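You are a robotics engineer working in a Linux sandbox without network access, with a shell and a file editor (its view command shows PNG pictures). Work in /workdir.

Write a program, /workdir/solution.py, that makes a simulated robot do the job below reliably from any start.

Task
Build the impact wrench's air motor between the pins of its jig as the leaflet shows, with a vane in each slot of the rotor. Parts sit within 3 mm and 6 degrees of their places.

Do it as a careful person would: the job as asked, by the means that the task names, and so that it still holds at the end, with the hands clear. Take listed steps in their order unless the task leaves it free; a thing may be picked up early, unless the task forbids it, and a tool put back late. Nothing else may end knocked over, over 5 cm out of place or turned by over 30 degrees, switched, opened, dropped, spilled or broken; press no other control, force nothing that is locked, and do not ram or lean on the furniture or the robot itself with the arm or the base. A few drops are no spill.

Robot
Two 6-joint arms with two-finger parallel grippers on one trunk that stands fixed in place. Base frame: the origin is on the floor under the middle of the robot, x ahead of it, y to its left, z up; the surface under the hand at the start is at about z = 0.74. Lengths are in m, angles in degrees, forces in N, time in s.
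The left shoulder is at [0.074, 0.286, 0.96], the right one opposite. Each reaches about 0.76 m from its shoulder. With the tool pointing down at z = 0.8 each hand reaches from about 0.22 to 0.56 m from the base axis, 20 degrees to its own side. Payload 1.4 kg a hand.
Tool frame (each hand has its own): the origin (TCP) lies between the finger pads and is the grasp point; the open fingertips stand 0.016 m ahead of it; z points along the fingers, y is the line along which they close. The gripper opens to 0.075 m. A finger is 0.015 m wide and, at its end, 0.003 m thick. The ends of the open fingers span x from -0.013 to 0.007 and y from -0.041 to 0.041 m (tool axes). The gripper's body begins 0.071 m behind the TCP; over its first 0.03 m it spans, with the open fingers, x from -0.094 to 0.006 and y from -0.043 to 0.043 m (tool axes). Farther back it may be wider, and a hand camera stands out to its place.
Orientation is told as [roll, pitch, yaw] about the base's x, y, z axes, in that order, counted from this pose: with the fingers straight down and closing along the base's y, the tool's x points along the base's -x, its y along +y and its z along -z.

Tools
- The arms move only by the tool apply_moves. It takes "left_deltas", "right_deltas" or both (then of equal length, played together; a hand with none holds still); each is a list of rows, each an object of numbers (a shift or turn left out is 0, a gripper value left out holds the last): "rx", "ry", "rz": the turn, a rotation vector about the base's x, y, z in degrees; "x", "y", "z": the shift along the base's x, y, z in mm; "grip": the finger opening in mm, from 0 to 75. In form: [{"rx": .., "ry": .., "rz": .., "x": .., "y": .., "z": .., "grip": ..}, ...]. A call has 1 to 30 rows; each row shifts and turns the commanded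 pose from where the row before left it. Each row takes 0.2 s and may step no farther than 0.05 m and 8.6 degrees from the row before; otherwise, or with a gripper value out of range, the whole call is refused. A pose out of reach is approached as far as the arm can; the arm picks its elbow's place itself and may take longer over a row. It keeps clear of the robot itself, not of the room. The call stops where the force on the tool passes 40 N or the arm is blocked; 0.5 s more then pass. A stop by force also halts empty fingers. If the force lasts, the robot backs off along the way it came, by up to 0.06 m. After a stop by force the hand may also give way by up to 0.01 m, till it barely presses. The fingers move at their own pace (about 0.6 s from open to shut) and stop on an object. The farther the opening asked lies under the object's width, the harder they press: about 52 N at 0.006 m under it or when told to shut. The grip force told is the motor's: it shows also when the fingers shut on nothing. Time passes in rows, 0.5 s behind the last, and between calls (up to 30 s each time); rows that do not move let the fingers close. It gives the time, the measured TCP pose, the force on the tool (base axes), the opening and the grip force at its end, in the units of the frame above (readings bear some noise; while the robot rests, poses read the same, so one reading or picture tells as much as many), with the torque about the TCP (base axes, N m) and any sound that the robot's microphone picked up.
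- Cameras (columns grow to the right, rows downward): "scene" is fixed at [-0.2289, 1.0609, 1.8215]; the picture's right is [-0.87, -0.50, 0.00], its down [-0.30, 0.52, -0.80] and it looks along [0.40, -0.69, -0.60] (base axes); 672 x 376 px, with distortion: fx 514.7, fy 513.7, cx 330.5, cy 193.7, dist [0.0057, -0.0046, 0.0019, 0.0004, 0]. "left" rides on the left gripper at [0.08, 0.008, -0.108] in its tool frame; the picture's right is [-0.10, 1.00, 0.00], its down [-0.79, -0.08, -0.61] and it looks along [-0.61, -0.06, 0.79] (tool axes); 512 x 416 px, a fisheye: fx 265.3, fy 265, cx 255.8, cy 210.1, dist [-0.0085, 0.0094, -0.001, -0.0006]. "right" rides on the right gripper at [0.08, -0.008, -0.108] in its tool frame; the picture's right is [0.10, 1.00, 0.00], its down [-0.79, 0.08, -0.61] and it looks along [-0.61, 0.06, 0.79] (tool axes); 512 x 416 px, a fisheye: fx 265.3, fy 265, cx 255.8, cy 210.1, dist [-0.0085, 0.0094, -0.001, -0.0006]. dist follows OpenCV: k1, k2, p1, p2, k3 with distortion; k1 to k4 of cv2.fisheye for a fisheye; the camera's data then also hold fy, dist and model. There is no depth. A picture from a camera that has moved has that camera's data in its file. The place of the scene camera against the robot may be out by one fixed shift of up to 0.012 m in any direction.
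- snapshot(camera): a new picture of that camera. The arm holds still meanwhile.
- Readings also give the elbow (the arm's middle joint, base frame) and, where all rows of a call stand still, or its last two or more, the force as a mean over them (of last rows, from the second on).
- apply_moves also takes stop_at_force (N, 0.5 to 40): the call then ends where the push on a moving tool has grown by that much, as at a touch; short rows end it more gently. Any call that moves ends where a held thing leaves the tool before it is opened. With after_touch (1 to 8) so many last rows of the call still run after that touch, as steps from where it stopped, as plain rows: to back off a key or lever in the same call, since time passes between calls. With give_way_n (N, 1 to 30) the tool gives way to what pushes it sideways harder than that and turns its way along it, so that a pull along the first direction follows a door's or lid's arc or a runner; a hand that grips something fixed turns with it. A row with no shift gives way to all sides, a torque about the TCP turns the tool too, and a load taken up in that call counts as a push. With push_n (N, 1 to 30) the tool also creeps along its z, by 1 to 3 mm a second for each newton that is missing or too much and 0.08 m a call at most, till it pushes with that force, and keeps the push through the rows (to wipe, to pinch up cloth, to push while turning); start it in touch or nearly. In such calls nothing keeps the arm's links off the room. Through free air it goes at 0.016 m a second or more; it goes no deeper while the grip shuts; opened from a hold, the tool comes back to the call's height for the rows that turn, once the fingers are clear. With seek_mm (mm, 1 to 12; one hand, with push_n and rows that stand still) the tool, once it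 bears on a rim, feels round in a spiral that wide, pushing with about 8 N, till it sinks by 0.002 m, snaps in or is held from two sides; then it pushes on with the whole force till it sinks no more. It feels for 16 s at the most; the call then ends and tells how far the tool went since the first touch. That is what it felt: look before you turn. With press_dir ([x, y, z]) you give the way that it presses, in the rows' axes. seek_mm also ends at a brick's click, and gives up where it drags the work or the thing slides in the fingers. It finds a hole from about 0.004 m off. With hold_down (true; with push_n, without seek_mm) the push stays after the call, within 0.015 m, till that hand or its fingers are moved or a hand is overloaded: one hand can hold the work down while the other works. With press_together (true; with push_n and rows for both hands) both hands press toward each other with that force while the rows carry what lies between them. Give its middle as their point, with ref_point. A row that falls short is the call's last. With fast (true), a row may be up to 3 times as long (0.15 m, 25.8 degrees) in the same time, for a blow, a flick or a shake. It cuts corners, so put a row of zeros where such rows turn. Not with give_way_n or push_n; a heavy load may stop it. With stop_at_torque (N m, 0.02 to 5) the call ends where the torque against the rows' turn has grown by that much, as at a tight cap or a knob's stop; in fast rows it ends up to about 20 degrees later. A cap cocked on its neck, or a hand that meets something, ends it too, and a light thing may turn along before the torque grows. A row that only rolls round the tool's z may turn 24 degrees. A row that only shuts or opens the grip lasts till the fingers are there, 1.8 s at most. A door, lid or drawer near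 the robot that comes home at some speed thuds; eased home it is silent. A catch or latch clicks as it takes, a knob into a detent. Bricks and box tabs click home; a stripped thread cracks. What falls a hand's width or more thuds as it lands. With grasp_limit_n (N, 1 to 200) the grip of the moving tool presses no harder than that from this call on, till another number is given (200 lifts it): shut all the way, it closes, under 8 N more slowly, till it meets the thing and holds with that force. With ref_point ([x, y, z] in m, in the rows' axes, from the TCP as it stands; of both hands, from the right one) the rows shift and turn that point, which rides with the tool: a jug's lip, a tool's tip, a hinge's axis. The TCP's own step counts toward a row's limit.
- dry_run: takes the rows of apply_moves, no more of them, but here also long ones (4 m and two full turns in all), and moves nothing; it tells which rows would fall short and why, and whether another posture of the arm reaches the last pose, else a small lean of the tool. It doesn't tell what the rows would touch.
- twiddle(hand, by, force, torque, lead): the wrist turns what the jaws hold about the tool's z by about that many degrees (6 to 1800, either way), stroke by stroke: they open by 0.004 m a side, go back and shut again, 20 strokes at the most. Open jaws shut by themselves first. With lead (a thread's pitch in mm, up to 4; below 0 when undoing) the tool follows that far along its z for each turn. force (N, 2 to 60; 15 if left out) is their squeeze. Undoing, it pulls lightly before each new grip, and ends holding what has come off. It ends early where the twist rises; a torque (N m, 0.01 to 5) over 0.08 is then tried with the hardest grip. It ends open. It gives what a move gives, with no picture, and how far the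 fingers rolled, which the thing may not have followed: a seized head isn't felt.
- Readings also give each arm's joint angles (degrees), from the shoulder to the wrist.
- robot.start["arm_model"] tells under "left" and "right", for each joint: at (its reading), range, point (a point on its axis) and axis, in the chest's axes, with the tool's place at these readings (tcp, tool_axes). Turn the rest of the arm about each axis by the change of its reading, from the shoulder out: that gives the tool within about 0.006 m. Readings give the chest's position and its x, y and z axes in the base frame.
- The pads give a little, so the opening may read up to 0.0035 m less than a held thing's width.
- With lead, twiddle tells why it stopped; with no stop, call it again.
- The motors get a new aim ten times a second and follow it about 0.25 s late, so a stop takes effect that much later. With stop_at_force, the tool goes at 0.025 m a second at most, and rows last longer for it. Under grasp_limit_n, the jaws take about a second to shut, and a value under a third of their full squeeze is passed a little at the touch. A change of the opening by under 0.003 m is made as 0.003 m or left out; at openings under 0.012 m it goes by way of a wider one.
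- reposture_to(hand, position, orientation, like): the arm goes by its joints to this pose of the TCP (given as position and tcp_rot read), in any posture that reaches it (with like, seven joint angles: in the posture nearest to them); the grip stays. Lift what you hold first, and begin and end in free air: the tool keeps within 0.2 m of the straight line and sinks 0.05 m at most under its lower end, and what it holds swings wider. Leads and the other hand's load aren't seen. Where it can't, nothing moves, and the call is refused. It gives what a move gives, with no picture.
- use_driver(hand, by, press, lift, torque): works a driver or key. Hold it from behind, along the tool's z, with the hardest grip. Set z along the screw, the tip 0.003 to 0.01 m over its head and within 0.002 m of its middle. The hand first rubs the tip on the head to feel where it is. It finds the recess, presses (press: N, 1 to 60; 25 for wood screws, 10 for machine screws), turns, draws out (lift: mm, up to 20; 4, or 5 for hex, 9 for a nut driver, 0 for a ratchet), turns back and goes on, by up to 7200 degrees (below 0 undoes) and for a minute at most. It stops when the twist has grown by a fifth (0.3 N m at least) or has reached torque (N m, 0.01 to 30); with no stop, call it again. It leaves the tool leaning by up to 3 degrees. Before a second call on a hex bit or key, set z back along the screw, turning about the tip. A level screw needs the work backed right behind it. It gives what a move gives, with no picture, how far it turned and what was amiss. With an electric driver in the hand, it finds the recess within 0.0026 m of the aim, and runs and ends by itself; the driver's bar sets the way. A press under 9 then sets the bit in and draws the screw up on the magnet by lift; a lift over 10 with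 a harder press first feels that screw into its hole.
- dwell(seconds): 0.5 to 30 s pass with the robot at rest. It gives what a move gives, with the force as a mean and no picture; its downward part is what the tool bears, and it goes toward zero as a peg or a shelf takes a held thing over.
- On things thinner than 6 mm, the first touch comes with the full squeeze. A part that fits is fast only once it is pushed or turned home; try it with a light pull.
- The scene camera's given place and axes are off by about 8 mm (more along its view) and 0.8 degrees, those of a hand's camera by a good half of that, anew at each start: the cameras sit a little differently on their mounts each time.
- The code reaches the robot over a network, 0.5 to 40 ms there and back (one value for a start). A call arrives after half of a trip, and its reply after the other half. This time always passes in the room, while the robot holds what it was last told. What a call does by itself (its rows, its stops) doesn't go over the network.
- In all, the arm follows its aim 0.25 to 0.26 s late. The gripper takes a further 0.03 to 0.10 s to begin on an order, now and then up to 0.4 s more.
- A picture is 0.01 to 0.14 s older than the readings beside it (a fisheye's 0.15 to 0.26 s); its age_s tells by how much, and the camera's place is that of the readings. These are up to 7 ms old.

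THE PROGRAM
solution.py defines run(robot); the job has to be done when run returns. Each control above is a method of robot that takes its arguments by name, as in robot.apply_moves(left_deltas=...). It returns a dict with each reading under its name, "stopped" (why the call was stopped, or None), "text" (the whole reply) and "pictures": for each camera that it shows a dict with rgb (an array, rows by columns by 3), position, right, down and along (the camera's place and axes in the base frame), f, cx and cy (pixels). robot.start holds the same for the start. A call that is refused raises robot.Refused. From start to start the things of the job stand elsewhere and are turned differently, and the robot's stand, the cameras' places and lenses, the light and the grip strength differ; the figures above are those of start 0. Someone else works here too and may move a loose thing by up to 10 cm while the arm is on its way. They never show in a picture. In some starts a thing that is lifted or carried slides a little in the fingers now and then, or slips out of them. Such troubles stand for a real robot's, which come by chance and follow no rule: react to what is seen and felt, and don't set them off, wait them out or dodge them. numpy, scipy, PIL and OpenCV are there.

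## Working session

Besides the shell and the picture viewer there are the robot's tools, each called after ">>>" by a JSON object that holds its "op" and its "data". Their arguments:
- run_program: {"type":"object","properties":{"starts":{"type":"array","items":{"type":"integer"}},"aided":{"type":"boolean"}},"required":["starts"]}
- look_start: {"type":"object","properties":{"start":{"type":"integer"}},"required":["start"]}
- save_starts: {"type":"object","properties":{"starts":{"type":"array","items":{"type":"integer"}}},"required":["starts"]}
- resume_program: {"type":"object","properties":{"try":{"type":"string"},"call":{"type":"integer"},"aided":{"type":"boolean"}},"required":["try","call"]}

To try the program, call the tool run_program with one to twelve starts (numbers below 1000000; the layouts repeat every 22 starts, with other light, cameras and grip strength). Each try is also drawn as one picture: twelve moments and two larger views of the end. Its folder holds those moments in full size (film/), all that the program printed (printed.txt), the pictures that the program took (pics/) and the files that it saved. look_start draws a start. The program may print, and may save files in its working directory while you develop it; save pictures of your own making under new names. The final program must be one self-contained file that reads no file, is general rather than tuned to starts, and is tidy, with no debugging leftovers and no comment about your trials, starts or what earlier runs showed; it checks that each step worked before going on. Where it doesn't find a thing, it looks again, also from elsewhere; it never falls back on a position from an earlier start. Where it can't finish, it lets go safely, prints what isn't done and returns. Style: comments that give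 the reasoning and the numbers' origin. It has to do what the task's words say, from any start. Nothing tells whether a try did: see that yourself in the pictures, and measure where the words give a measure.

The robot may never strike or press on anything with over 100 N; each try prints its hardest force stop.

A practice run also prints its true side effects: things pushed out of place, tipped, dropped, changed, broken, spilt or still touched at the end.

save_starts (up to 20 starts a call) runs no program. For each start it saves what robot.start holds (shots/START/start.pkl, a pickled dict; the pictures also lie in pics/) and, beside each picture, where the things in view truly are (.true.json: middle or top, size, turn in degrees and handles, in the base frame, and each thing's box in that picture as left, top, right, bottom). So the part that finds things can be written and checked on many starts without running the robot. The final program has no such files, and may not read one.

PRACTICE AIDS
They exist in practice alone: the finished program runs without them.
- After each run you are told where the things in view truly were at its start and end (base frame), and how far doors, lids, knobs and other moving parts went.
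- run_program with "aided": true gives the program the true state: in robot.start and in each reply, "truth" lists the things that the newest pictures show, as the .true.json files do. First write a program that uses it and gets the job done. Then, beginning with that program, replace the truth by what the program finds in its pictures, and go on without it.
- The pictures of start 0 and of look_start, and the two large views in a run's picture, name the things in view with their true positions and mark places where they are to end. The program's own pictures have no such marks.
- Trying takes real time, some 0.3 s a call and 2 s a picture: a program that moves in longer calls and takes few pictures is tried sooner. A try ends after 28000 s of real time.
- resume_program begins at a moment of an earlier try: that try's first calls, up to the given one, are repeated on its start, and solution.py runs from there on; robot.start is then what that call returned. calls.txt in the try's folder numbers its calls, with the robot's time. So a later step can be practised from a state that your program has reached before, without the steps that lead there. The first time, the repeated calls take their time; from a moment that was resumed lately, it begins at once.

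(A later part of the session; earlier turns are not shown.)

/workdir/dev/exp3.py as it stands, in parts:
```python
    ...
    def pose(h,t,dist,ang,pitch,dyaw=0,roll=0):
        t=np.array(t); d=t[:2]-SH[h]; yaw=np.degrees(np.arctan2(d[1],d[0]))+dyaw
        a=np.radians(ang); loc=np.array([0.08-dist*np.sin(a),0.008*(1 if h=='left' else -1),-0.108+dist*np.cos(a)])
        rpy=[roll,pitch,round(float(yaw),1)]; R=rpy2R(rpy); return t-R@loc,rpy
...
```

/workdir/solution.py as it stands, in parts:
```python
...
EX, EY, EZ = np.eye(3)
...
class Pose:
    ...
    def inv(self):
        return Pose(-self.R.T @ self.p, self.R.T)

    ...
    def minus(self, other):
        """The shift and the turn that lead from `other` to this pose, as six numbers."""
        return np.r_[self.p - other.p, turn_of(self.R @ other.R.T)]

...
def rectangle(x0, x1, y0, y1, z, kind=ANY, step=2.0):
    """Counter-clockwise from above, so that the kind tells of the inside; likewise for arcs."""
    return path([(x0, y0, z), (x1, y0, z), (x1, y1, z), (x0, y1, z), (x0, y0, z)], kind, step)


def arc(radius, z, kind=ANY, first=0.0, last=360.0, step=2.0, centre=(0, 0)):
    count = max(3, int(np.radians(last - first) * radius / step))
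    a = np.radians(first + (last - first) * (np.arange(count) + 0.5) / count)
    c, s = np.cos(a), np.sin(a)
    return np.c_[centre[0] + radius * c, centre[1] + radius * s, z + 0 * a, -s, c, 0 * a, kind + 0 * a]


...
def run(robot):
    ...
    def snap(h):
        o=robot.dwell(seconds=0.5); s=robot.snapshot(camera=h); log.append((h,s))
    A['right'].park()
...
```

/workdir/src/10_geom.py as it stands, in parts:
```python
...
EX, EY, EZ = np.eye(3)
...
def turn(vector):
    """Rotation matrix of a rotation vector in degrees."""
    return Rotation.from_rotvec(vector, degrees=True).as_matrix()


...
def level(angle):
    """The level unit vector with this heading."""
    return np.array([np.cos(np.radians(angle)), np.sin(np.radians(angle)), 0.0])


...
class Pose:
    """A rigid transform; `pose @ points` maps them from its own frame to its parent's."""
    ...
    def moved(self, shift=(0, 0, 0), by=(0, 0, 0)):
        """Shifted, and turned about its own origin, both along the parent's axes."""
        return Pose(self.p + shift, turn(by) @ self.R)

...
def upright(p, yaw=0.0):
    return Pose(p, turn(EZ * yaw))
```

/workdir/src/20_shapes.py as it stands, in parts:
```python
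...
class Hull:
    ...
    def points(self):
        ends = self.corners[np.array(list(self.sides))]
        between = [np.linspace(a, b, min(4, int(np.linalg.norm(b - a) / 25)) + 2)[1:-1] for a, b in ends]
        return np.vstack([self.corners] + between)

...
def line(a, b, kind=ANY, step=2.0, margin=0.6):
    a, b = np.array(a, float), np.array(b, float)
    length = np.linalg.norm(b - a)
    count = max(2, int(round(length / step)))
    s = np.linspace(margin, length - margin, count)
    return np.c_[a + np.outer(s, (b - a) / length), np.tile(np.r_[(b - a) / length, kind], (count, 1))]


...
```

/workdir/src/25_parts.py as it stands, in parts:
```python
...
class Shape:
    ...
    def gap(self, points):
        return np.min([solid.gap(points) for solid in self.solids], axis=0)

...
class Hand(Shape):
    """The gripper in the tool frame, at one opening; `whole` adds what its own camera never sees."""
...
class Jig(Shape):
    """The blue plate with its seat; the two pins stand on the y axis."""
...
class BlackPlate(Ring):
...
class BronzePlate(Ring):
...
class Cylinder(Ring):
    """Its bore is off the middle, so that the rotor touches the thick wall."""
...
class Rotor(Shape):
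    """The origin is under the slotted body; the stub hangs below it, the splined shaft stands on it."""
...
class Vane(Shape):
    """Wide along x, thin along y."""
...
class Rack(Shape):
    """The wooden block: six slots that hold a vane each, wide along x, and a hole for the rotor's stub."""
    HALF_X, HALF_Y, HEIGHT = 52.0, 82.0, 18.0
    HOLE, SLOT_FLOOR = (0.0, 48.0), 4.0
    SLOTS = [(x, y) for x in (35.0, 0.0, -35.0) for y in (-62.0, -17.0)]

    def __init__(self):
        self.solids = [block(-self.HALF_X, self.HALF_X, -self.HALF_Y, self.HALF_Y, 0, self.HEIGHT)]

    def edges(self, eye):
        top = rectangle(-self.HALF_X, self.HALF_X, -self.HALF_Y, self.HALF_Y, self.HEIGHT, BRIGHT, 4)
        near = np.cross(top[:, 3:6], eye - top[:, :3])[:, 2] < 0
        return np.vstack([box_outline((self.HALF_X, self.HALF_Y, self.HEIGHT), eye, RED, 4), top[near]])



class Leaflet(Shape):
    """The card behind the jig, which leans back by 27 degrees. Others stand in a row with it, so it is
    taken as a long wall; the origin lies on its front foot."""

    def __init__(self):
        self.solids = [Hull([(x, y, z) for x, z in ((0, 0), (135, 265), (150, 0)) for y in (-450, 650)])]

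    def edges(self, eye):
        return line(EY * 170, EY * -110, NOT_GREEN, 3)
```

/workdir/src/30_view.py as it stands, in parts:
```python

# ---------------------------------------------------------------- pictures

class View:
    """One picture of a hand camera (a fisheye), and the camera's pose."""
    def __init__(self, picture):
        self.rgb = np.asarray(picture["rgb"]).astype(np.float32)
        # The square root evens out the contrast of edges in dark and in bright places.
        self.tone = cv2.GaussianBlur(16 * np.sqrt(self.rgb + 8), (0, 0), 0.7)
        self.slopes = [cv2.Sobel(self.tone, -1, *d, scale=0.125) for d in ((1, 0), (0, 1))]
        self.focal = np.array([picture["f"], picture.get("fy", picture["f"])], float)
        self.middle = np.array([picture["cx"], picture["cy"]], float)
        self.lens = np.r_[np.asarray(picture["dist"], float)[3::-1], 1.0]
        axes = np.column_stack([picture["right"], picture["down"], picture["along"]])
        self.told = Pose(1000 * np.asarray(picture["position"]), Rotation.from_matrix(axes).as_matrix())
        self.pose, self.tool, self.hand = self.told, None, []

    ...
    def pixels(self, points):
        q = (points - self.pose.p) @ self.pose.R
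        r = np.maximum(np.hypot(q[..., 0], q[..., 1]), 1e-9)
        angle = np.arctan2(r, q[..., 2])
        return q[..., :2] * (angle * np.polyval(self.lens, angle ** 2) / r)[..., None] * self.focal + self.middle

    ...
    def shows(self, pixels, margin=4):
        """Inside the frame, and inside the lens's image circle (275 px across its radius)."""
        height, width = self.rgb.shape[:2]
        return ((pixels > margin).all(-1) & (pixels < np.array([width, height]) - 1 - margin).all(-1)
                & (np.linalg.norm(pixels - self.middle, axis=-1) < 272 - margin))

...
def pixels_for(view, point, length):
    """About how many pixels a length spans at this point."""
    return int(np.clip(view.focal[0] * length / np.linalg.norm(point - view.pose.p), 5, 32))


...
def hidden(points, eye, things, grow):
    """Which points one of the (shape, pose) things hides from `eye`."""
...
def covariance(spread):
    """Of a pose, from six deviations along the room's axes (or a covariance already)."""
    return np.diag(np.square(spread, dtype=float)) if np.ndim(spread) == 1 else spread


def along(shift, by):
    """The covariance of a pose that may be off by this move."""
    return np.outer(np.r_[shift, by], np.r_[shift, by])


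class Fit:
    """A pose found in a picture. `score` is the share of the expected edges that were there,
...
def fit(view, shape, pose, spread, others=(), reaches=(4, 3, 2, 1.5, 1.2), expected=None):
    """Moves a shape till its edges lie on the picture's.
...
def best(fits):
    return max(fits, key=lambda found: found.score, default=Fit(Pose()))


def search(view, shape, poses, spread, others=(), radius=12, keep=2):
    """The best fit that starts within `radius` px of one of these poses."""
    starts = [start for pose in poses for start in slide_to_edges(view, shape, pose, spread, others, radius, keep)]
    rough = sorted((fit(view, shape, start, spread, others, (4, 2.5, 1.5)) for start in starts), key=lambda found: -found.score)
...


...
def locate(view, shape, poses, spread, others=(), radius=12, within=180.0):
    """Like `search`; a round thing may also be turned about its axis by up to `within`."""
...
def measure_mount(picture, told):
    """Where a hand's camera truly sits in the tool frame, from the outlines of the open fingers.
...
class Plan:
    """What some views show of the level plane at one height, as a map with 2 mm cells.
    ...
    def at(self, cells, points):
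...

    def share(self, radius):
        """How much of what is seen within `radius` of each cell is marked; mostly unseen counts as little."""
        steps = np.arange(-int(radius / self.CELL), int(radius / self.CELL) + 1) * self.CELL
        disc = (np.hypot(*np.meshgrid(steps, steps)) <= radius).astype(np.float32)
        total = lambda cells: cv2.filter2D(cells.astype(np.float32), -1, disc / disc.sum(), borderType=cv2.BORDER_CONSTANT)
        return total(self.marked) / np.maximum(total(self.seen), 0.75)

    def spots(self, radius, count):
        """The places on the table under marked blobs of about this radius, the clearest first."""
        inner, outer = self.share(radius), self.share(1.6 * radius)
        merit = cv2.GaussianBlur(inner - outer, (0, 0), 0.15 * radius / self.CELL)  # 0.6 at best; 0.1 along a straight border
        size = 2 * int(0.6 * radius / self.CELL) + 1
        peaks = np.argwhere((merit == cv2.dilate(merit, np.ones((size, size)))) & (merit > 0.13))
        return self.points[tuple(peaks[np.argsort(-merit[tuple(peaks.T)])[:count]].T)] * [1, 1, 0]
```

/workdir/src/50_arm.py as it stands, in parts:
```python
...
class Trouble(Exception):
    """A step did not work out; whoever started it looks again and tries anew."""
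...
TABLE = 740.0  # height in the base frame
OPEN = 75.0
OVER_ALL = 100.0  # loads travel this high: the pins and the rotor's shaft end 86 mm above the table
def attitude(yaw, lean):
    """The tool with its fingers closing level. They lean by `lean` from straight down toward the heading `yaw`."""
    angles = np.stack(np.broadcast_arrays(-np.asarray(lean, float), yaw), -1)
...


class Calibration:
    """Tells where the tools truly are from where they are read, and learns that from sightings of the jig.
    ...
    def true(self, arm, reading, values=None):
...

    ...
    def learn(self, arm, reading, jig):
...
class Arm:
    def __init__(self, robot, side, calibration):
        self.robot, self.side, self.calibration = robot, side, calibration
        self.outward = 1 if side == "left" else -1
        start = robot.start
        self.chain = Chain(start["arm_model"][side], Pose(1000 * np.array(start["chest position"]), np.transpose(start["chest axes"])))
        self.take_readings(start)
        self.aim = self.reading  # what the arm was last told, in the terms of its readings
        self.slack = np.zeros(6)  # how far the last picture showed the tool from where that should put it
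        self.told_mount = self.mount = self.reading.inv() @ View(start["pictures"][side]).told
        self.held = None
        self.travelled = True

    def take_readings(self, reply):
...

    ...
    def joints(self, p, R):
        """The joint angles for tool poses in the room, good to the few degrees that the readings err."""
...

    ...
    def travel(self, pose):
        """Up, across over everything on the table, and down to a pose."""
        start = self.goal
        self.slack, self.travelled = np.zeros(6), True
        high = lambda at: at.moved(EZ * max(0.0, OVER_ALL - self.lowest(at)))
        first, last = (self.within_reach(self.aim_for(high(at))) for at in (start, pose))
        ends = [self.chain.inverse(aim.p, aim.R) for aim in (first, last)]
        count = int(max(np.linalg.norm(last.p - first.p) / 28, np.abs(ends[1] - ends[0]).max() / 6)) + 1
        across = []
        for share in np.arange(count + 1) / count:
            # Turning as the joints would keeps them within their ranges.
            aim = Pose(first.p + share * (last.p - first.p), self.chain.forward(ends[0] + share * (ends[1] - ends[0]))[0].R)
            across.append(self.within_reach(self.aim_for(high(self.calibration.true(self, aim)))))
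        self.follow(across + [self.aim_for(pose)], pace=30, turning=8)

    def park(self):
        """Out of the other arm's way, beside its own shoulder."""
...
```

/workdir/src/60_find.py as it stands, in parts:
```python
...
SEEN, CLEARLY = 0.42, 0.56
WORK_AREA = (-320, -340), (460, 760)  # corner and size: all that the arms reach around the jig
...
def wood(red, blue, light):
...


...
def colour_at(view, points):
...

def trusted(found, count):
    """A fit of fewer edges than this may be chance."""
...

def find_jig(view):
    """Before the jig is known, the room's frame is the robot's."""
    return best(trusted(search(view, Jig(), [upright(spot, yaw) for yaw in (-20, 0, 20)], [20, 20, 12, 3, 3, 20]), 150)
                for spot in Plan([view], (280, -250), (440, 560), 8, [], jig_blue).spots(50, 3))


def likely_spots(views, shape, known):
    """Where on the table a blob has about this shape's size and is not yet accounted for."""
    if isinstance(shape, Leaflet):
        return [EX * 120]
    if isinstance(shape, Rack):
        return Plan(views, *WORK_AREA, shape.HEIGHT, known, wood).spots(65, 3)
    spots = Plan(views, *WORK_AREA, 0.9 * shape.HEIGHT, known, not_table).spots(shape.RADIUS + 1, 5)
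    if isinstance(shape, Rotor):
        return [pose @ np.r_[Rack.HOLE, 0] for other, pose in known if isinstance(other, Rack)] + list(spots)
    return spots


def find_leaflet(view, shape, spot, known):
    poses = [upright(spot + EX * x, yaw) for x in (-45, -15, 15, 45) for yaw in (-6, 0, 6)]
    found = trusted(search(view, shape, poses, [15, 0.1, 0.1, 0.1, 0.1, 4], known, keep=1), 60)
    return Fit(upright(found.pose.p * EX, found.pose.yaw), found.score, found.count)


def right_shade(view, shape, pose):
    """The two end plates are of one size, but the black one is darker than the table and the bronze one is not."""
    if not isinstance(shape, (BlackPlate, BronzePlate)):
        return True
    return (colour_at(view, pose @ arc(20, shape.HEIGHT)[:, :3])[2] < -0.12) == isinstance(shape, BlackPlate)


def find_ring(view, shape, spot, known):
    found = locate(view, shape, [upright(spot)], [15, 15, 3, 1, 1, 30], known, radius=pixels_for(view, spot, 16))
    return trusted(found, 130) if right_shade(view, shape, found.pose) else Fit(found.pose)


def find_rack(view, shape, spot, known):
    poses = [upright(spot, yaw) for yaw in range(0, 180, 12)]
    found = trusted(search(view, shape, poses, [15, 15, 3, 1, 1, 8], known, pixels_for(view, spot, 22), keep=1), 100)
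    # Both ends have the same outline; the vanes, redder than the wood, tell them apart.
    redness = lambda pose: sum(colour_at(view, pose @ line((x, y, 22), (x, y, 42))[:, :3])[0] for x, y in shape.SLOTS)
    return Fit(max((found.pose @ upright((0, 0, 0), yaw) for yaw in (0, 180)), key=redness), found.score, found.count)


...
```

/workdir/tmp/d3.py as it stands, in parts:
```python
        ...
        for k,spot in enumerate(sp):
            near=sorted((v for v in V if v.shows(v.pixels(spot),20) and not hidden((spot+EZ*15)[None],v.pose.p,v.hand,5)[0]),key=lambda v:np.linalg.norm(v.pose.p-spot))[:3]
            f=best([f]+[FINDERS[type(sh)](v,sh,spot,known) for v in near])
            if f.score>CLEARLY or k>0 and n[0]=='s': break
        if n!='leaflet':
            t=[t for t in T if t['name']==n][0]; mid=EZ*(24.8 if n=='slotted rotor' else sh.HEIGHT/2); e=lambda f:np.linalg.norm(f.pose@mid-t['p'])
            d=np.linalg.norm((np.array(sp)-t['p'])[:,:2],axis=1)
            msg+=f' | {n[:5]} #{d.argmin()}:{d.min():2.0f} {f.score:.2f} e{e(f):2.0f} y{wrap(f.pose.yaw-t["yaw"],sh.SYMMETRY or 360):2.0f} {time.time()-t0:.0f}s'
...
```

View /workdir/tmp/a.png

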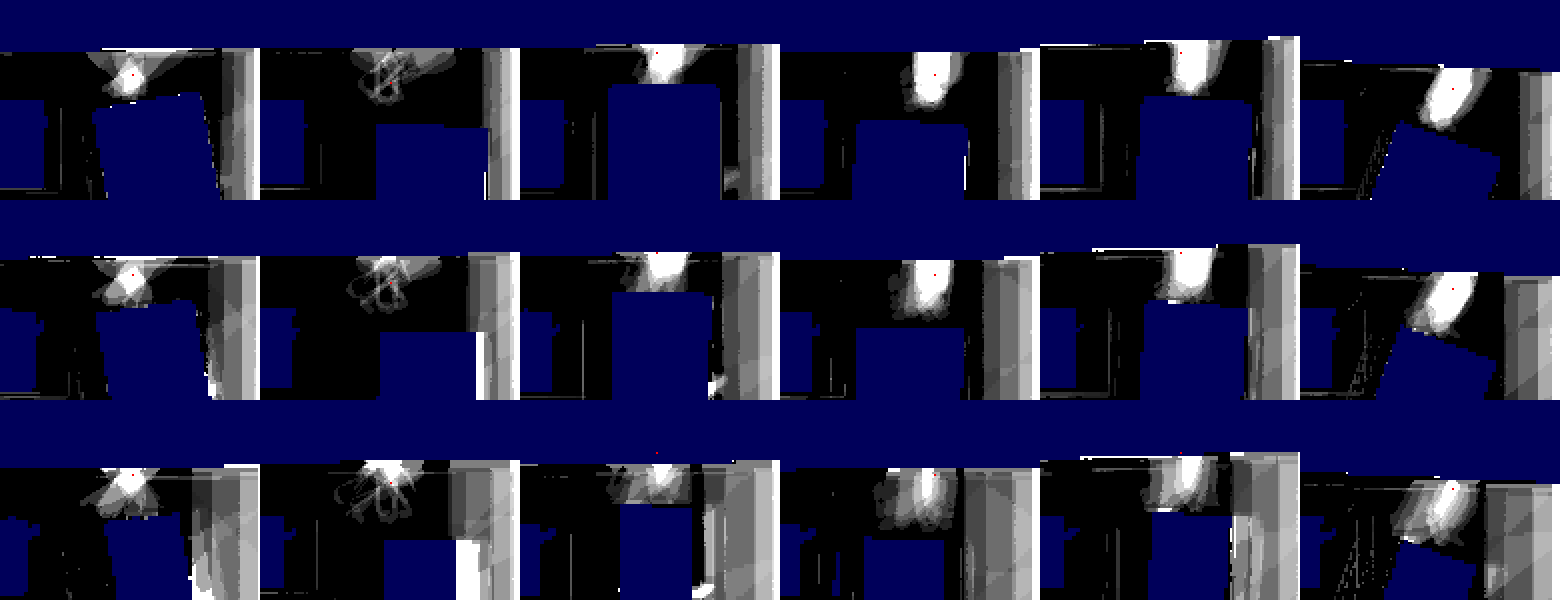

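```bash
cd /workdir && python - <<'E'
p='/workdir/src/30_view.py'; s=open(p).read()
s=s.replace("np.maximum(total(self.seen), 0.75)","np.maximum(total(self.seen), 0.45)").replace("(merit > 0.13)","(merit > 0.08)")
s=s.replace("  # 0.6 at best; 0.1 along a straight border","  # 0.6 at best")
s=s.replace("peaks = np.argwhere((merit == cv2.dilate(merit, np.ones((size, size)))) & (merit > 0.08))","peaks = np.argwhere((merit == cv2.dilate(merit, np.ones((size, size)))) & (merit > 0.08) & (self.share(2.2 * radius) < 0.6))")
open(p,'w').write(s)
p='/workdir/src/60_find.py'; s=open(p).read()
old=s[s.index('def likely_spots'):s.index('def find_leaflet')]
new='''def likely_spots(views, shape, known):
    """Where on the table a blob has about this shape's size and is not yet accounted for."""
    if isinstance(shape, Leaflet):
        return [EX * 120]
    if isinstance(shape, Rack):
        return Plan(views, *WORK_AREA, shape.HEIGHT, known, wood).spots(58, 5)
    if isinstance(shape, Ring):
        return Plan(views, *WORK_AREA, 0.9 * shape.HEIGHT, known, not_table).spots(shape.RADIUS + 1, 5)
    # The rotor mirrors the table, so its blob may be faint; it is likeliest in its rack or near it.
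    hole = next(pose @ np.r_[Rack.HOLE, 0] for other, pose in known if isinstance(other, Rack))
    spots = Plan(views, *WORK_AREA, 24, known, not_table).spots(shape.RADIUS + 1, 10)
    return [hole] + sorted(spots, key=lambda spot: np.linalg.norm(spot - hole))[:5]


'''
s=s.replace(old,new)
s=s.replace("pixels_for(view, spot, 22)","pixels_for(view, spot, 32)")
open(p,'w').write(s)
E
sed -i "s/if f.score>CLEARLY or k>0 and n\[0\]=='s': break/if f.score>CLEARLY or n[0]=='s': break/" tmp/d3.py
export OMP_NUM_THREADS=1 OPENBLAS_NUM_THREADS=1; (python tmp/d3.py a 0 1 2 3 4 5 6 7 8 9 10 > tmp/o1 &  python tmp/d3.py b 11 12 13 14 15 16 17 18 19 20 21 > tmp/o2; wait; cat tmp/o1 tmp/o2 | sed 's/ y[ -]*[0-9]*//g')
```

```text
 0 | vane  #1:44 0.81 e13 5s | bronz #0:12 0.66 e11 1s | black #0:11 0.78 e 9 1s | motor #0:12 0.79 e11 2s | slott #0:14 0.79 e14 1s tilt 1/0
 1 | vane  #0:31 0.82 e 3 3s | bronz #0: 7 0.61 e 5 1s | black #0: 5 0.78 e 6 1s | motor #0: 5 0.76 e 7 1s | slott #1: 2 0.25 e54 1s tilt 1/0
 2 | vane  #0:31 0.81 e 2 2s | bronz #0: 2 0.67 e 2 1s | black #0: 6 0.80 e 5 1s | motor #0: 4 0.80 e 4 1s | slott #0: 2 0.86 e 4 1s tilt 1/0
 3 | vane  #0:40 0.76 e 8 3s | bronz #0:14 0.63 e14 1s | black #0:16 0.69 e20 1s | motor #0:13 0.79 e13 1s | slott #0: 9 0.81 e10 1s tilt 2/0
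 4 | vane  #0:38 0.71 e 5 3s | bronz #0: 6 0.62 e 4 1s | black #0: 7 0.75 e 3 1s | motor #0: 3 0.77 e 4 1s | slott #0: 6 0.81 e 7 1s tilt 1/0
 5 | vane  #0:41 0.84 e12 3s | bronz #0:16 0.64 e14 1s | black #0:15 0.77 e14 1s | motor #0:12 0.80 e11 1s | slott #0:13 0.80 e10 1s tilt 0/0
 6 | vane  #0:23 0.81 e10 3s | bronz #0:11 0.66 e13 1s | black #0:10 0.77 e11 1s | motor #0:13 0.77 e17 1s | slott #0:10 0.85 e13 1s tilt 1/0
 7 | vane  #1:31 0.82 e 9 3s | bronz #1:13 0.67 e12 1s | black #0: 9 0.82 e10 1s | motor #0: 8 0.84 e 9 1s | slott #1:15 0.31 e60 1s tilt 1/62
 8 | vane  #0:33 0.81 e 7 3s | bronz #0:12 0.59 e12 1s | black #0:14 0.75 e13 1s | motor #0: 8 0.78 e 8 1s | slott #0: 8 0.83 e 9 1s tilt 1/0
 9 | vane  #1:27 0.91 e 9 3s | bronz #0: 6 0.70 e 5 1s | black #0: 7 0.80 e 9 1s | motor #0: 8 0.79 e 8 1s | slott #3:19 0.00 e143 1s tilt 0/0
10 | vane  #0:47 0.84 e13 3s | bronz #0:14 0.70 e14 1s | black #0:15 0.76 e11 1s | motor #0:12 0.80 e11 1s | slott #0:13 0.79 e15 1s tilt 1/0
11 | vane  #0:31 0.73 e 6 3s | bronz #0: 8 0.67 e 9 1s | black #0: 8 0.76 e 7 1s | motor #0: 6 0.74 e 5 1s | slott #0: 7 0.78 e 5 1s tilt 1/0
12 | vane  #0:46 0.74 e14 2s | bronz #0:18 0.68 e18 1s | black #0:17 0.84 e18 1s | motor #0:18 0.75 e16 1s | slott #0:14 0.82 e13 1s tilt 1/0
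13 | vane  #0:29 0.74 e 7 3s | bronz #0: 8 0.69 e 8 1s | black #0: 8 0.80 e 8 1s | motor #0: 6 0.75 e 7 1s | slott #0: 7 0.77 e 9 1s tilt 2/0
14 | vane  #0:29 0.75 e 5 3s | bronz #1: 1 0.65 e 4 1s | black #0: 3 0.75 e 5 1s | motor #0: 4 0.71 e 5 1s | slott #2: 3 0.25 e85 1s tilt 1/90
15 | vane  #0:31 0.80 e11 2s | bronz #0: 9 0.57 e 9 1s | black #0:10 0.66 e10 1s | motor #0:16 0.65 e14 1s | slott #0:13 0.81 e14 1s tilt 1/0
16 | vane  #0:30 0.77 e 5 3s | bronz #0: 9 0.68 e 9 1s | black #0: 6 0.79 e 6 1s | motor #0:11 0.78 e12 1s | slott #0: 6 0.82 e 9 1s tilt 1/0
17 | vane  #1:25 0.89 e11 3s | bronz #0: 9 0.70 e 8 1s | black #0:13 0.81 e10 1s | motor #0:10 0.80 e11 1s | slott #1:22 0.00 e165 1s tilt 0/79
18 | vane  #1:23 0.84 e 5 2s | bronz #0: 7 0.65 e 8 1s | black #0: 9 0.83 e 6 1s | motor #0: 6 0.81 e 6 1s | slott #2:14 0.22 e70 1s tilt 0/90
19 | vane  #0:47 0.76 e14 3s | bronz #0:14 0.66 e15 1s | black #0:15 0.70 e13 1s | motor #0:13 0.72 e14 1s | slott #0:14 0.82 e14 1s tilt 1/0
20 | vane  #0:37 0.79 e 5 3s | bronz #1: 8 0.67 e 6 1s | black #0: 7 0.76 e 6 1s | motor #0: 5 0.80 e 5 1s | slott #0: 4 0.84 e10 1s tilt 1/0
21 | vane  #1:34 0.61 e550 1s | bronz #1: 2 0.66 e 2 1s | black #0: 3 0.75 e 2 1s | motor #0: 2 0.76 e 7 1s | slott #5:292 0.34 e574 1s tilt 0/0
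```

```bash
cd /workdir && python - <<'E'
p='/workdir/src/30_view.py'; s=open(p).read()
s=s[:s.index('    def share(')]+'''    def share(self, kernel):
        """How much of what is seen of a kernel around each cell is marked; mostly unseen counts as little."""
        weights = (kernel / kernel.sum()).astype(np.float32)
        total = lambda cells: cv2.filter2D(cells.astype(np.float32), -1, weights, borderType=cv2.BORDER_CONSTANT)
        return total(self.marked) / np.maximum(total(self.seen), 0.45)

    def spots(self, shape, yaws, count):
        """Poses on the table at which a shape's footprint is marked and a band around it is not, the clearest first."""
        reach = self.CELL * (np.linalg.norm(shape.points[:, :2], axis=1).max() // self.CELL + 8)
        steps = np.arange(-reach, reach + 1, self.CELL)
        around = np.stack(np.meshgrid(steps, steps, [2.0], indexing="ij"), -1)[:, :, 0]
        gaps = [shape.gap(upright((0, 0, 0), -yaw) @ around) for yaw in yaws]
        merits = np.array([self.share(gap < 0) - 1.3 * self.share((gap > 2) & (gap < 14)) for gap in gaps])
        merit = cv2.GaussianBlur(merits.max(0), (0, 0), 1.5)
        peaks = np.argwhere((merit == cv2.dilate(merit, np.ones((21, 21)))) & (merit > 0.08))
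        return [upright(self.points[i, j] * [1, 1, 0], yaws[merits[:, i, j].argmax()])
                for i, j in peaks[np.argsort(-merit[tuple(peaks.T)])[:count]]]
'''
open(p,'w').write(s)
p='/workdir/src/60_find.py'; s=open(p).read()
s=s[:s.index('def find_jig')]+'''def find_jig(view):
    """Before the jig is known, the room's frame is the robot's."""
    spots = Plan([view], (280, -250), (440, 560), 6, [], jig_blue).spots(Jig(), range(-40, 41, 10), 3)
    return best(trusted(search(view, Jig(), [spot.moved(by=EZ * yaw) for yaw in (-7, 0, 7)], [20, 20, 12, 3, 3, 20]), 150)
                for spot in spots)


def likely_spots(views, shape, known):
    """Where on the table a blob has about this shape's size and is not yet accounted for."""
    if isinstance(shape, Leaflet):
        return [Pose(EX * 120)]
    if isinstance(shape, Rack):
        return Plan(views, *WORK_AREA, shape.HEIGHT, known, wood).spots(shape, range(0, 180, 6), 3)
    if isinstance(shape, Ring):
        return Plan(views, *WORK_AREA, 0.9 * shape.HEIGHT, known, not_table).spots(shape, [0], 5)
    # The rotor mirrors the table, so its blob may be faint; it is likeliest in its rack or near it.
    hole = next(pose @ Pose(np.r_[Rack.HOLE, Rack.HEIGHT]) for other, pose in known if isinstance(other, Rack))
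    spots = Plan(views, *WORK_AREA, 24, known, not_table).spots(shape, [0], 10)
    return [hole] + sorted(spots, key=lambda spot: np.linalg.norm(spot.p - hole.p))[:4]


def find_leaflet(view, shape, spot, known):
    poses = [spot.moved(EX * x, EZ * yaw) for x in (-45, -15, 15, 45) for yaw in (-6, 0, 6)]
    found = trusted(search(view, shape, poses, [15, 0.1, 0.1, 0.1, 0.1, 4], known, keep=1), 60)
    return Fit(upright(found.pose.p * EX, found.pose.yaw), found.score, found.count)


def right_shade(view, shape, pose):
    """The two end plates are of one size, but the black one is darker than the table and the bronze one is not."""
    if not isinstance(shape, (BlackPlate, BronzePlate)):
        return True
    return (colour_at(view, pose @ arc(20, shape.HEIGHT)[:, :3])[2] < -0.12) == isinstance(shape, BlackPlate)


def find_ring(view, shape, spot, known):
    found = locate(view, shape, [spot], [15, 15, 3, 1, 1, 30], known, pixels_for(view, spot.p, 16))
    return trusted(found, 130) if right_shade(view, shape, found.pose) else Fit(found.pose)


def find_rack(view, shape, spot, known):
    poses = [spot.moved(by=EZ * yaw) for yaw in (-5, 0, 5)]
    found = trusted(search(view, shape, poses, [15, 15, 3, 1, 1, 8], known, pixels_for(view, spot.p, 20)), 100)
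    # Both ends have the same outline; the vanes, redder than the wood, tell them apart.
    redness = lambda pose: sum(colour_at(view, pose @ line((x, y, 22), (x, y, 42))[:, :3])[0] for x, y in shape.SLOTS)
    return Fit(max((found.pose @ upright((0, 0, 0), yaw) for yaw in (0, 180)), key=redness), found.score, found.count)


def find_rotor(view, shape, spot, known):
    """It stands in the rack's hole; or it stands, lies or leans on the table."""
    radius = pixels_for(view, spot.p, 16)
    if spot.p[2] > 0:
        return trusted(locate(view, shape, [spot], [8, 8, 3, 1.5, 1.5, 30], known, radius), 150)
    fits = [locate(view, shape, [spot.moved(EZ * shape.STUB)], [15, 15, 3, 1.5, 1.5, 30], known, radius)]
    for tilt in (90, 68):
        turns = [turn(level(way) * tilt) for way in range(0, 360, 15)]
        poses = [Pose(spot.p + EZ * (shape.RADIUS + (90 - tilt) / 4) - R[:, 2] * shape.HEIGHT / 2, R) for R in turns]
        fits += [locate(view, shape, poses[first:first + 6], [15, 15, 4, 8, 8, 8], known, radius) for first in range(0, 24, 6)]
    return best(trusted(found, 150) for found in fits)


FINDERS = {Leaflet: find_leaflet, BlackPlate: find_ring, BronzePlate: find_ring, Cylinder: find_ring,
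           Rack: find_rack, Rotor: find_rotor}
'''
open(p,'w').write(s)
E
sed -i "s/v.pixels(spot)/v.pixels(spot.p)/; s/(spot+EZ/(spot.p+EZ/; s/v.pose.p-spot)/v.pose.p-spot.p)/; s/np.array(sp)/np.array([q.p for q in sp])/" tmp/d3.py
export OMP_NUM_THREADS=1 OPENBLAS_NUM_THREADS=1; (python tmp/d3.py a 0 1 2 3 4 5 6 7 8 9 10 > tmp/o1 &  python tmp/d3.py b 11 12 13 14 15 16 17 18 19 20 21 > tmp/o2; wait; cat tmp/o1 tmp/o2 | sed 's/ y[ -]*[0-9]*//g; s/ [0-9]s//g; s/ e[ 0-9]\{2\} / /g')
```

```text
 0 | vane  #1:17 0.81 | bronz #1:12 0.66 | black #0:11 0.78 | motor #0:12 0.79 | slott #0:14 0.78 tilt 1/0
 1 | vane  #0: 7 0.82 | bronz #1: 7 0.61 | black #0: 5 0.78 | motor #0: 5 0.76 | slott #1: 2 0.24 tilt 1/0
 2 | vane  #0: 4 0.81 | bronz #0: 2 0.67 | black #0: 6 0.80 | motor #0: 2 0.81 | slott #0: 2 0.86 tilt 1/0
 3 | vane  #0:12 0.82 | bronz #1:14 0.63 | black #0:16 0.69 | motor #0:13 0.79 | slott #0:10 0.80 tilt 2/0
 4 | vane  #0: 8 0.71 | bronz #1: 6 0.62 | black #0: 7 0.75 | motor #0: 3 0.77 | slott #0: 6 0.80 tilt 1/0
 5 | vane  #0:12 0.84 | bronz #1:16 0.64 | black #0:15 0.77 | motor #0:12 0.80 | slott #0:13 0.80 tilt 1/0
 6 | vane  #0: 5 0.81 | bronz #1:11 0.66 | black #0:10 0.77 | motor #0:15 0.77 | slott #0:10 0.85 tilt 1/0
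 7 | vane  #0: 7 0.82 | bronz #1:11 0.66 | black #0: 9 0.82 | motor #0: 8 0.84 | slott #1:17 0.27 tilt 1/62
 8 | vane  #0: 8 0.80 | bronz #1:12 0.59 | black #0:14 0.75 | motor #0: 6 0.78 | slott #0: 8 0.83 tilt 1/0
 9 | vane  #1: 6 0.91 | bronz #0: 6 0.70 | black #0: 7 0.80 | motor #0: 8 0.79 | slott #2:15 0.00 e143 tilt 0/0
10 | vane  #0:19 0.84 | bronz #1:14 0.70 | black #0:15 0.76 | motor #0:12 0.80 | slott #0:13 0.79 tilt 1/0
11 | vane  #0: 6 0.74 | bronz #1: 8 0.67 | black #0: 8 0.76 | motor #0: 6 0.74 | slott #0: 7 0.78 tilt 1/0
12 | vane  #0:17 0.74 | bronz #1:18 0.68 | black #0:17 0.84 | motor #0:18 0.75 | slott #0:15 0.83 tilt 1/0
13 | vane  #2:10 0.74 | bronz #1: 7 0.69 | black #0: 8 0.80 | motor #0: 6 0.75 | slott #0: 7 0.77 tilt 2/0
14 | vane  #0: 3 0.75 | bronz #1: 3 0.65 | black #0: 3 0.75 | motor #0: 4 0.71 | slott #2: 3 0.24 tilt 1/90
15 | vane  #0:12 0.80 | bronz #0: 9 0.57 | black #0:10 0.66 | motor #0:13 0.65 | slott #0:13 0.81 tilt 1/0
16 | vane  #1: 8 0.79 | bronz #1: 9 0.68 | black #0: 6 0.79 | motor #0:10 0.78 | slott #0: 8 0.82 tilt 1/0
17 | vane  #0:13 0.89 | bronz #0: 9 0.70 | black #0:13 0.81 | motor #0:10 0.80 | slott #1:22 0.00 e165 tilt 0/79
18 | vane  #0: 7 0.83 | bronz #0: 7 0.65 | black #0: 9 0.83 | motor #0: 6 0.81 | slott #2: 5 0.21 tilt 2/90
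19 | vane  #0:18 0.76 | bronz #1:14 0.66 | black #0:15 0.70 | motor #0:13 0.72 | slott #0:14 0.82 tilt 1/0
20 | vane  #1:10 0.79 | bronz #1: 8 0.67 | black #0: 7 0.75 | motor #0: 3 0.80 | slott #0: 4 0.84 tilt 1/0
21 | vane  #1: 6 0.61 e549 | bronz #1: 2 0.66 | black #0: 3 0.75 | motor #0: 2 0.76 | slott #4:496 0.31 e582 tilt 1/0
```

```bash
cd /workdir && python - <<'E'
p='/workdir/src/60_find.py'; s=open(p).read()
s=s.replace("range(0, 180, 6), 3)","range(0, 180, 6), 5)")
s=s.replace('''    # Both ends have the same outline; the vanes''','''    quarters = [rectangle(*sorted((10 * a, 46 * a)), *sorted((15 * b, 76 * b)), shape.HEIGHT) for a in (-1, 1) for b in (-1, 1)]
    if not all(wood(*colour_at(view, found.pose @ quarter[:, :3])) for quarter in quarters):
        return Fit(found.pose)
    # Both ends have the same outline; the vanes''')
open(p,'w').write(s)

p='/workdir/src/50_arm.py'; s=open(p).read()
s=s.replace("        self.held = None\n","        self.held = None\n        self.correction = Pose()  # from the calibration's pose of the tool to the one last seen\n")
s=s.replace("self.slack, self.travelled = np.zeros(6), True","self.slack, self.correction, self.travelled = np.zeros(6), Pose(), True")
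open(p,'w').write(s)
E
cat > src/70_bench.py <<'E'

# ---------------------------------------------------------------- what the robot knows of the bench

class Thing:
    """`pose` is where it was last seen, in the room; while a hand holds it, `grip` is its pose in the tool frame."""

    def __init__(self, shape):
        self.shape, self.pose, self.grip = shape, None, None


def play_in_grip(thing):
    """The covariance of a held thing's pose in the tool frame. The pads centre it and square it;
    it may slide along them, swing about the line between them, and a round thing may roll."""
    spread = covariance([3, 0.4, 3, 0.5, 4, 0.5])
    return spread + along(np.zeros(3), 4 * thing.grip.R[:, 2]) if thing.shape.SYMMETRY else spread


class Bench:
    # Where each arm looks over the table from: the distance from its waist, the heading toward
    # the robot's middle, the height and the lean. The leaflet stays clear of the hand at that height.
    LOOKOUTS = [(320, 10, 240, 0), (440, 8, 230, 10), (450, 33, 220, 10), (370, 38, 230, 3)]

    def __init__(self, robot):
        self.robot, self.calibration = robot, Calibration()
        self.arms = [Arm(robot, side, self.calibration) for side in ("left", "right")]
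        self.jig, self.leaflet, self.rack = Thing(Jig()), Thing(Leaflet()), Thing(Rack())
        self.black, self.cylinder, self.bronze = Thing(BlackPlate()), Thing(Cylinder()), Thing(BronzePlate())
        self.rotor, self.vanes = Thing(Rotor()), [Thing(Vane()) for _ in Rack.SLOTS]
        self.things = [self.jig, self.leaflet, self.rack, self.bronze, self.black, self.cylinder, self.rotor] + self.vanes
        self.built = []  # the things that are in their places in the jig
        self.overview, self.table = [], None

    def known(self, *but):
        """The (shape, pose) of the things that stand at known places."""
        return [(thing.shape, thing.pose) for thing in self.things if thing.pose and not thing.grip and thing not in but]

    def travel(self, arm, pose):
        for other in self.arms:
            if other is not arm:
                other.park()
        arm.travel(pose)

    def picture(self, arm):
        arm.take_readings(self.robot.dwell(seconds=0.5))  # a picture is up to 0.26 s old
        return self.robot.snapshot(camera=arm.side)["pictures"][arm.side]

    def look(self, arm):
        """Takes a picture. That shows how a held thing sits in the hand and, if the jig is in it, where the tool truly is."""
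        view = View(self.picture(arm))
        carried = [(Hand(arm.opening), Pose())]
        if arm.held:
            view.place(Pose(), arm.mount, carried)
            self.measure_grip(view, arm.held)
            carried.append((arm.held.shape, arm.held.grip))
        expected = self.calibration.true(arm, arm.reading)
        view.place(arm.correction @ expected, arm.mount, carried)
        self.sight_jig(view, arm, arm.reading, carried, 8 if arm.travelled else 4)
        arm.correction = view.tool @ expected.inv()
        arm.slack = view.tool.minus(self.calibration.true(arm, arm.aim))
        arm.travelled = False
        return view

    def sight_jig(self, view, arm, reading, carried, error):
        """Corrects a view's pose, which may be off by `error` mm, by the jig in it."""
        spread = [error, error, error, error / 5, error / 5, error / 5]
        found = search(view, self.jig.shape, [Pose()], spread, self.known(self.jig), pixels_for(view, np.zeros(3), 1.5 * error))
        view.anchored = found.score > SEEN and found.count > 100
        if view.anchored:
            if arm.travelled:
                self.calibration.learn(arm, reading, found)
            view.place(found.pose.inv() @ view.tool, arm.mount, carried)

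    def measure_grip(self, view, thing):
        spread = play_in_grip(thing)
        found = fit(view, thing.shape, thing.grip, spread)
        if found.score < CLEARLY:
            swung = [Pose(R=turn(EY * angle)) @ thing.grip for angle in range(-30, 31, 10)]
            found = best([found, locate(view, thing.shape, swung, spread, (), 24, within=15)])
        if found.score < SEEN:
            raise Trouble(f"the {thing.shape.NAME} is not to be seen in the hand")
        thing.grip = found.pose

    def see(self, view, thing, error=5.0, within=12.0):
        """Finds a thing anew within about `error` mm of its last place; tells whether it was there."""
        spread = [error, error, error / 2, 1, 1, 4] if thing.pose.tilt < 10 else [error, error, error / 2, 4, 4, 6]
        found = locate(view, thing.shape, [thing.pose], spread, self.known(thing), pixels_for(view, thing.pose.p, 1.5 * error), within)
        if found.score < SEEN or found.count < 40:
            return False
        thing.pose = found.pose
        return True

    def survey(self):
        """Looks over the table with both hands, and learns the arms' errors from the jig in these pictures."""
        shots = []
        for arm in self.arms:
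            for distance, inward, height, lean in self.LOOKOUTS:
                yaw = -inward * arm.outward
                place = arm.chain.points[0] * [1, 1, 0] + distance * level(yaw) + EZ * (TABLE + height)
                self.travel(arm, self.calibration.base @ Pose(place, attitude(yaw, lean)))
                shots.append((arm, self.picture(arm), arm.reading))
            if arm.mount is arm.told_mount:
                found = best(measure_mount(picture, arm.told_mount) for _, picture, _ in shots[-2:])
                if found.score < CLEARLY:
                    raise Trouble(f"the {arm.side} camera doesn't show its fingers")
                arm.mount = found.pose
        carried = [(Hand(OPEN), Pose())]
        views = [(View(picture), arm, reading) for arm, picture, reading in shots]
        place = lambda view, arm, reading: view.place(self.calibration.true(arm, reading), arm.mount, carried)
        if not self.jig.pose:
            for shot in views:
                place(*shot)
            found = best(find_jig(view) for view, _, _ in views[1:3] + views[5:7])
            if found.score < SEEN:
                raise Trouble("the jig is not to be found")
            self.calibration.base = upright(found.pose.p * [1, 1, 0], found.pose.yaw).inv() @ self.calibration.base
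            self.jig.pose = Pose()
        for shot in sorted(views, key=lambda shot: np.linalg.norm(self.calibration.true(*shot[1:]).p)):
            place(*shot)
            self.sight_jig(*shot, carried, 25)
        for shot in views:
            place(*shot)
        self.overview = [view for view, _, _ in views]
        self.table = Plan(self.overview, *WORK_AREA, 10, [], not_table)
        for thing in self.things[1:]:
            if thing not in self.built:
                thing.pose = None
        for thing in (self.leaflet, self.rack, self.bronze, self.black, self.cylinder, self.rotor):
            if thing not in self.built and not self.find(thing):
                raise Trouble(f"the {thing.shape.NAME} is not to be found")

    def find(self, thing):
        """Looks for a thing in the overview and, where that leaves a doubt, from close up."""
        finder, known = FINDERS[type(thing.shape)], self.known(thing)
        spots, found = likely_spots(self.overview, thing.shape, known), Fit(Pose())
        for spot in spots:
            middle = spot.p + EZ * 15
            clear = [view for view in self.overview
                     if view.shows(view.pixels(middle), 20) and not hidden(middle[None], view.pose.p, view.hand, 5)[0]]
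            clear.sort(key=lambda view: np.linalg.norm(view.pose.p - middle))
            if thing is not self.rotor or spot.p[2] > 0:  # on the table, the rotor is too small in the overview
                found = best([found] + [finder(view, thing.shape, spot, known) for view in clear[:3]])
            if found.score > CLEARLY:
                break
        if found.score < CLEARLY and thing is not self.leaflet:
            for spot in spots[thing is self.rotor:]:
                found = best([found, finder(self.inspect(spot.p), thing.shape, spot, known)])
                if found.score > CLEARLY:
                    break
        if found.score < SEEN:
            return False
        thing.pose = found.pose
        if thing is self.rack:
            for vane, slot in zip(self.vanes, Rack.SLOTS):
                if vane not in self.built:
                    vane.pose = thing.pose @ Pose(np.r_[slot, Rack.SLOT_FLOOR])
        return True

    def inspect(self, point):
        """A view of a place on the table from as near as is safe."""
        yaws, leans = (grid.ravel() for grid in np.meshgrid(np.arange(-80, 81, 10), np.arange(0, 51, 10)))
        R = attitude(yaws, leans)
        p = np.tile(point * [1, 1, 0] + EZ * (OVER_ALL + 18), (len(R), 1))
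        merits = np.array([self.ease(arm, p, R, [OPEN], [0], self.known()) for arm in self.arms]) - 0.2 * leans - 0.1 * np.abs(yaws)
        side, choice = np.unravel_index(merits.argmax(), merits.shape)
        self.travel(self.arms[side], Pose(p[choice], R[choice]))
        return self.look(self.arms[side])

    def ease(self, arm, p, R, openings, lifts, obstacles):
        """How well each of many tool poses suits: -inf if a joint or something around forbids it.
        The joints must also allow the poses that lie higher by `lifts`."""
        room = np.min([arm.chain.room(arm.joints(p + EZ * lift, R)) for lift in lifts], axis=0)
        ease = np.full(len(p), -np.inf)
        usable = np.flatnonzero(room > 3)
        if not len(usable):
            return ease
        p, R, gap = p[usable], R[usable], np.inf
        near = lambda points: points[np.linalg.norm(points[:, None] - p[None, ::7], axis=2).min(1) < 200]
        around = near(np.vstack([pose @ shape.points for shape, pose in obstacles]))
        for opening in openings:
            hand = Hand(opening, whole=True)
            points = hand.points @ R.transpose(0, 2, 1) + p[:, None]
            gap = np.minimum(gap, 3 * points[..., 2].min(1))  # the table is flat and well known
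            gap = np.minimum(gap, hand.gap((around - p[:, None]) @ R).min(1, initial=np.inf))
            for shape, pose in obstacles:
                gap = np.minimum(gap, shape.gap(pose.inv() @ points).min(1) - (3 if isinstance(shape, Leaflet) else 0))
        # Other things on the bench are not modelled: the hand's bulk should keep above them.
        bulk = points[:, hand.points[:, 2] < -30]
        risk = (self.table.at(self.table.marked, bulk) * np.clip(55 - bulk[..., 2], 0, 20)).max(1)
        merit = np.minimum(room[usable], 15) + 3 * np.minimum(gap, 5) - 0.5 * risk
        ease[usable] = np.where(gap > 1, merit, -np.inf)
        return ease
E
sed -i 's/        self.pose, self.tool, self.hand = self.told, None, \[\]/        self.pose, self.tool, self.hand, self.anchored = self.told, None, [], False/' src/30_view.py
python - <<'E'
p='/workdir/src/25_parts.py'; s=open(p).read()
s=s.replace('''    HALF_X, HALF_Y, HEIGHT = 52.0, 82.0, 18.0''','''    NAME = "rack"
    HALF_X, HALF_Y, HEIGHT = 52.0, 82.0, 18.0''').replace('''the origin lies on its front foot."""
''','''the origin lies on its front foot."""
    NAME = "leaflet"
''')
open(p,'w').write(s)
E
cat > dev/hooks.py <<'E'

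# ---- development hooks (not part of the final program)
import pickle, time, traceback, builtins
np.set_printoptions(precision=1,suppress=True,linewidth=170)
_log=open('log.txt','w'); _n=[0]; _t0=time.process_time(); _calls=[0]
def L(*a):
    builtins.print(f'[{_calls[0]}]',*a,file=_log,flush=True)
_print=print
def print(*a): L('PRINT',*a); _print(*a)
class Spy:
    def __init__(s,r): s.r=r; s.start=r.start; s.Refused=r.Refused; s.truth=None
    def __getattr__(s,n):
        f=getattr(s.r,n)
        def g(**k):
            _calls[0]+=1; o=f(**k)
            if o.get('truth'): s.truth=o['truth']
            if o.get('stopped') or 'sound' in o.get('text','').lower() or 'hear' in o.get('text','').lower(): L('STOP/SOUND',n,o.get('stopped'),[l for l in o['text'].split('\n') if 'sound' in l.lower() or 'hear' in l.lower()])
            if n=='snapshot': s.pic=o['pictures'][k['camera']]; s.picn=_calls[0]
            return o
        return g
VIEWS={}
def P(p): return f'{p.p} y{p.yaw:.1f} t{p.tilt:.1f}'
_look=Bench.look
def look(self,arm):
    try: v=_look(self,arm)
    except Trouble:
        VIEWS[self.robot.picn]=state(self,arm,self.calibration.true(arm,arm.reading)); raise
    v.n=self.robot.picn; VIEWS[v.n]=state(self,arm,v.tool); v.rec=VIEWS[v.n]
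    L('look',arm.side,'A' if v.anchored else '-','tool',v.tool.p,'corr',v.tool.minus(self.calibration.true(arm,arm.reading)),'lag',arm.reading.minus(arm.aim)[:3],'open %.1f'%arm.opening,'F',arm.force,('held '+P(v.tool@arm.held.grip)) if arm.held else '')
    return v
def state(b,arm,tool):
    return dict(pic=b.robot.pic,side=arm.side,tool=(tool.p,tool.R),mount=(arm.mount.p,arm.mount.R),opening=arm.opening,
      things=[(type(t.shape).__name__,(t.pose.p,t.pose.R) if t.pose else None,(t.grip.p,t.grip.R) if t.grip else None) for t in b.things])
Bench.look=look
_see=Bench.see
def see(self,view,thing,*a,**k):
    before=thing.pose; ok=_see(self,view,thing,*a,**k)
    L('  see',thing.shape.NAME,ok,'%.2f/%d'%(_last[0].score,_last[0].count),P(thing.pose),'moved',thing.pose.minus(before))
    if hasattr(view,'rec'): view.rec['things'][self.things.index(thing)]=(type(thing.shape).__name__,(thing.pose.p,thing.pose.R),None)
    return ok
Bench.see=see
_last=[None]; _locate=locate
def locate(*a,**k):
    _last[0]=_locate(*a,**k); return _last[0]
_find=Bench.find
def find(self,thing):
    ok=_find(self,thing); L('find',thing.shape.NAME,ok,P(thing.pose) if ok else '','cpu %.0f'%(time.process_time()-_t0)); return ok
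Bench.find=find
_mg=Bench.measure_grip
def mg(self,view,thing):
    before=thing.grip
    try: _mg(self,view,thing)
    finally:
        f=fit(view,thing.shape,thing.grip,play_in_grip(thing),(),(1.2,)); L('  grip %.2f/%d'%(f.score,f.count),thing.grip.minus(before))
Bench.measure_grip=mg
_run=run
def run(robot):
    try: _run(Spy(robot))
    except BaseException:
        L(traceback.format_exc()); _print(traceback.format_exc()[-600:])
    finally:
        L('cpu %.0f'%(time.process_time()-_t0)); pickle.dump(VIEWS,open('views.pkl','wb'))
E
cat > dev/exp7.py <<'E'
def run(robot):
    b=Bench(robot)
    try: b.survey()
    except Trouble as t: print(t)
    spot=b.rotor.pose@(EZ*20)
    for arm in b.arms:
      for yaw,lean,z in ((0,25,100),(30,30,85),(60,25,85),(-30,40,85)):
        p=Pose(spot*[1,1,0]+EZ*z,attitude(yaw,lean))
        if b.ease(arm,p.p[None],p.R[None],[OPEN],[0],b.known())[0]>-99: b.travel(arm,p); b.look(arm)
E
cat > build.sh <<'E'
#!/bin/bash
# build.sh [final | extra files]
cd /workdir
if [ "$1" = final ]; then cat src/*.py > solution.py; else cat src/*.py "$@" dev/hooks.py > solution.py; fi
python -m py_compile solution.py
E
chmod +x build.sh; ./build.sh dev/exp7.py
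```

```text
(no output)
```

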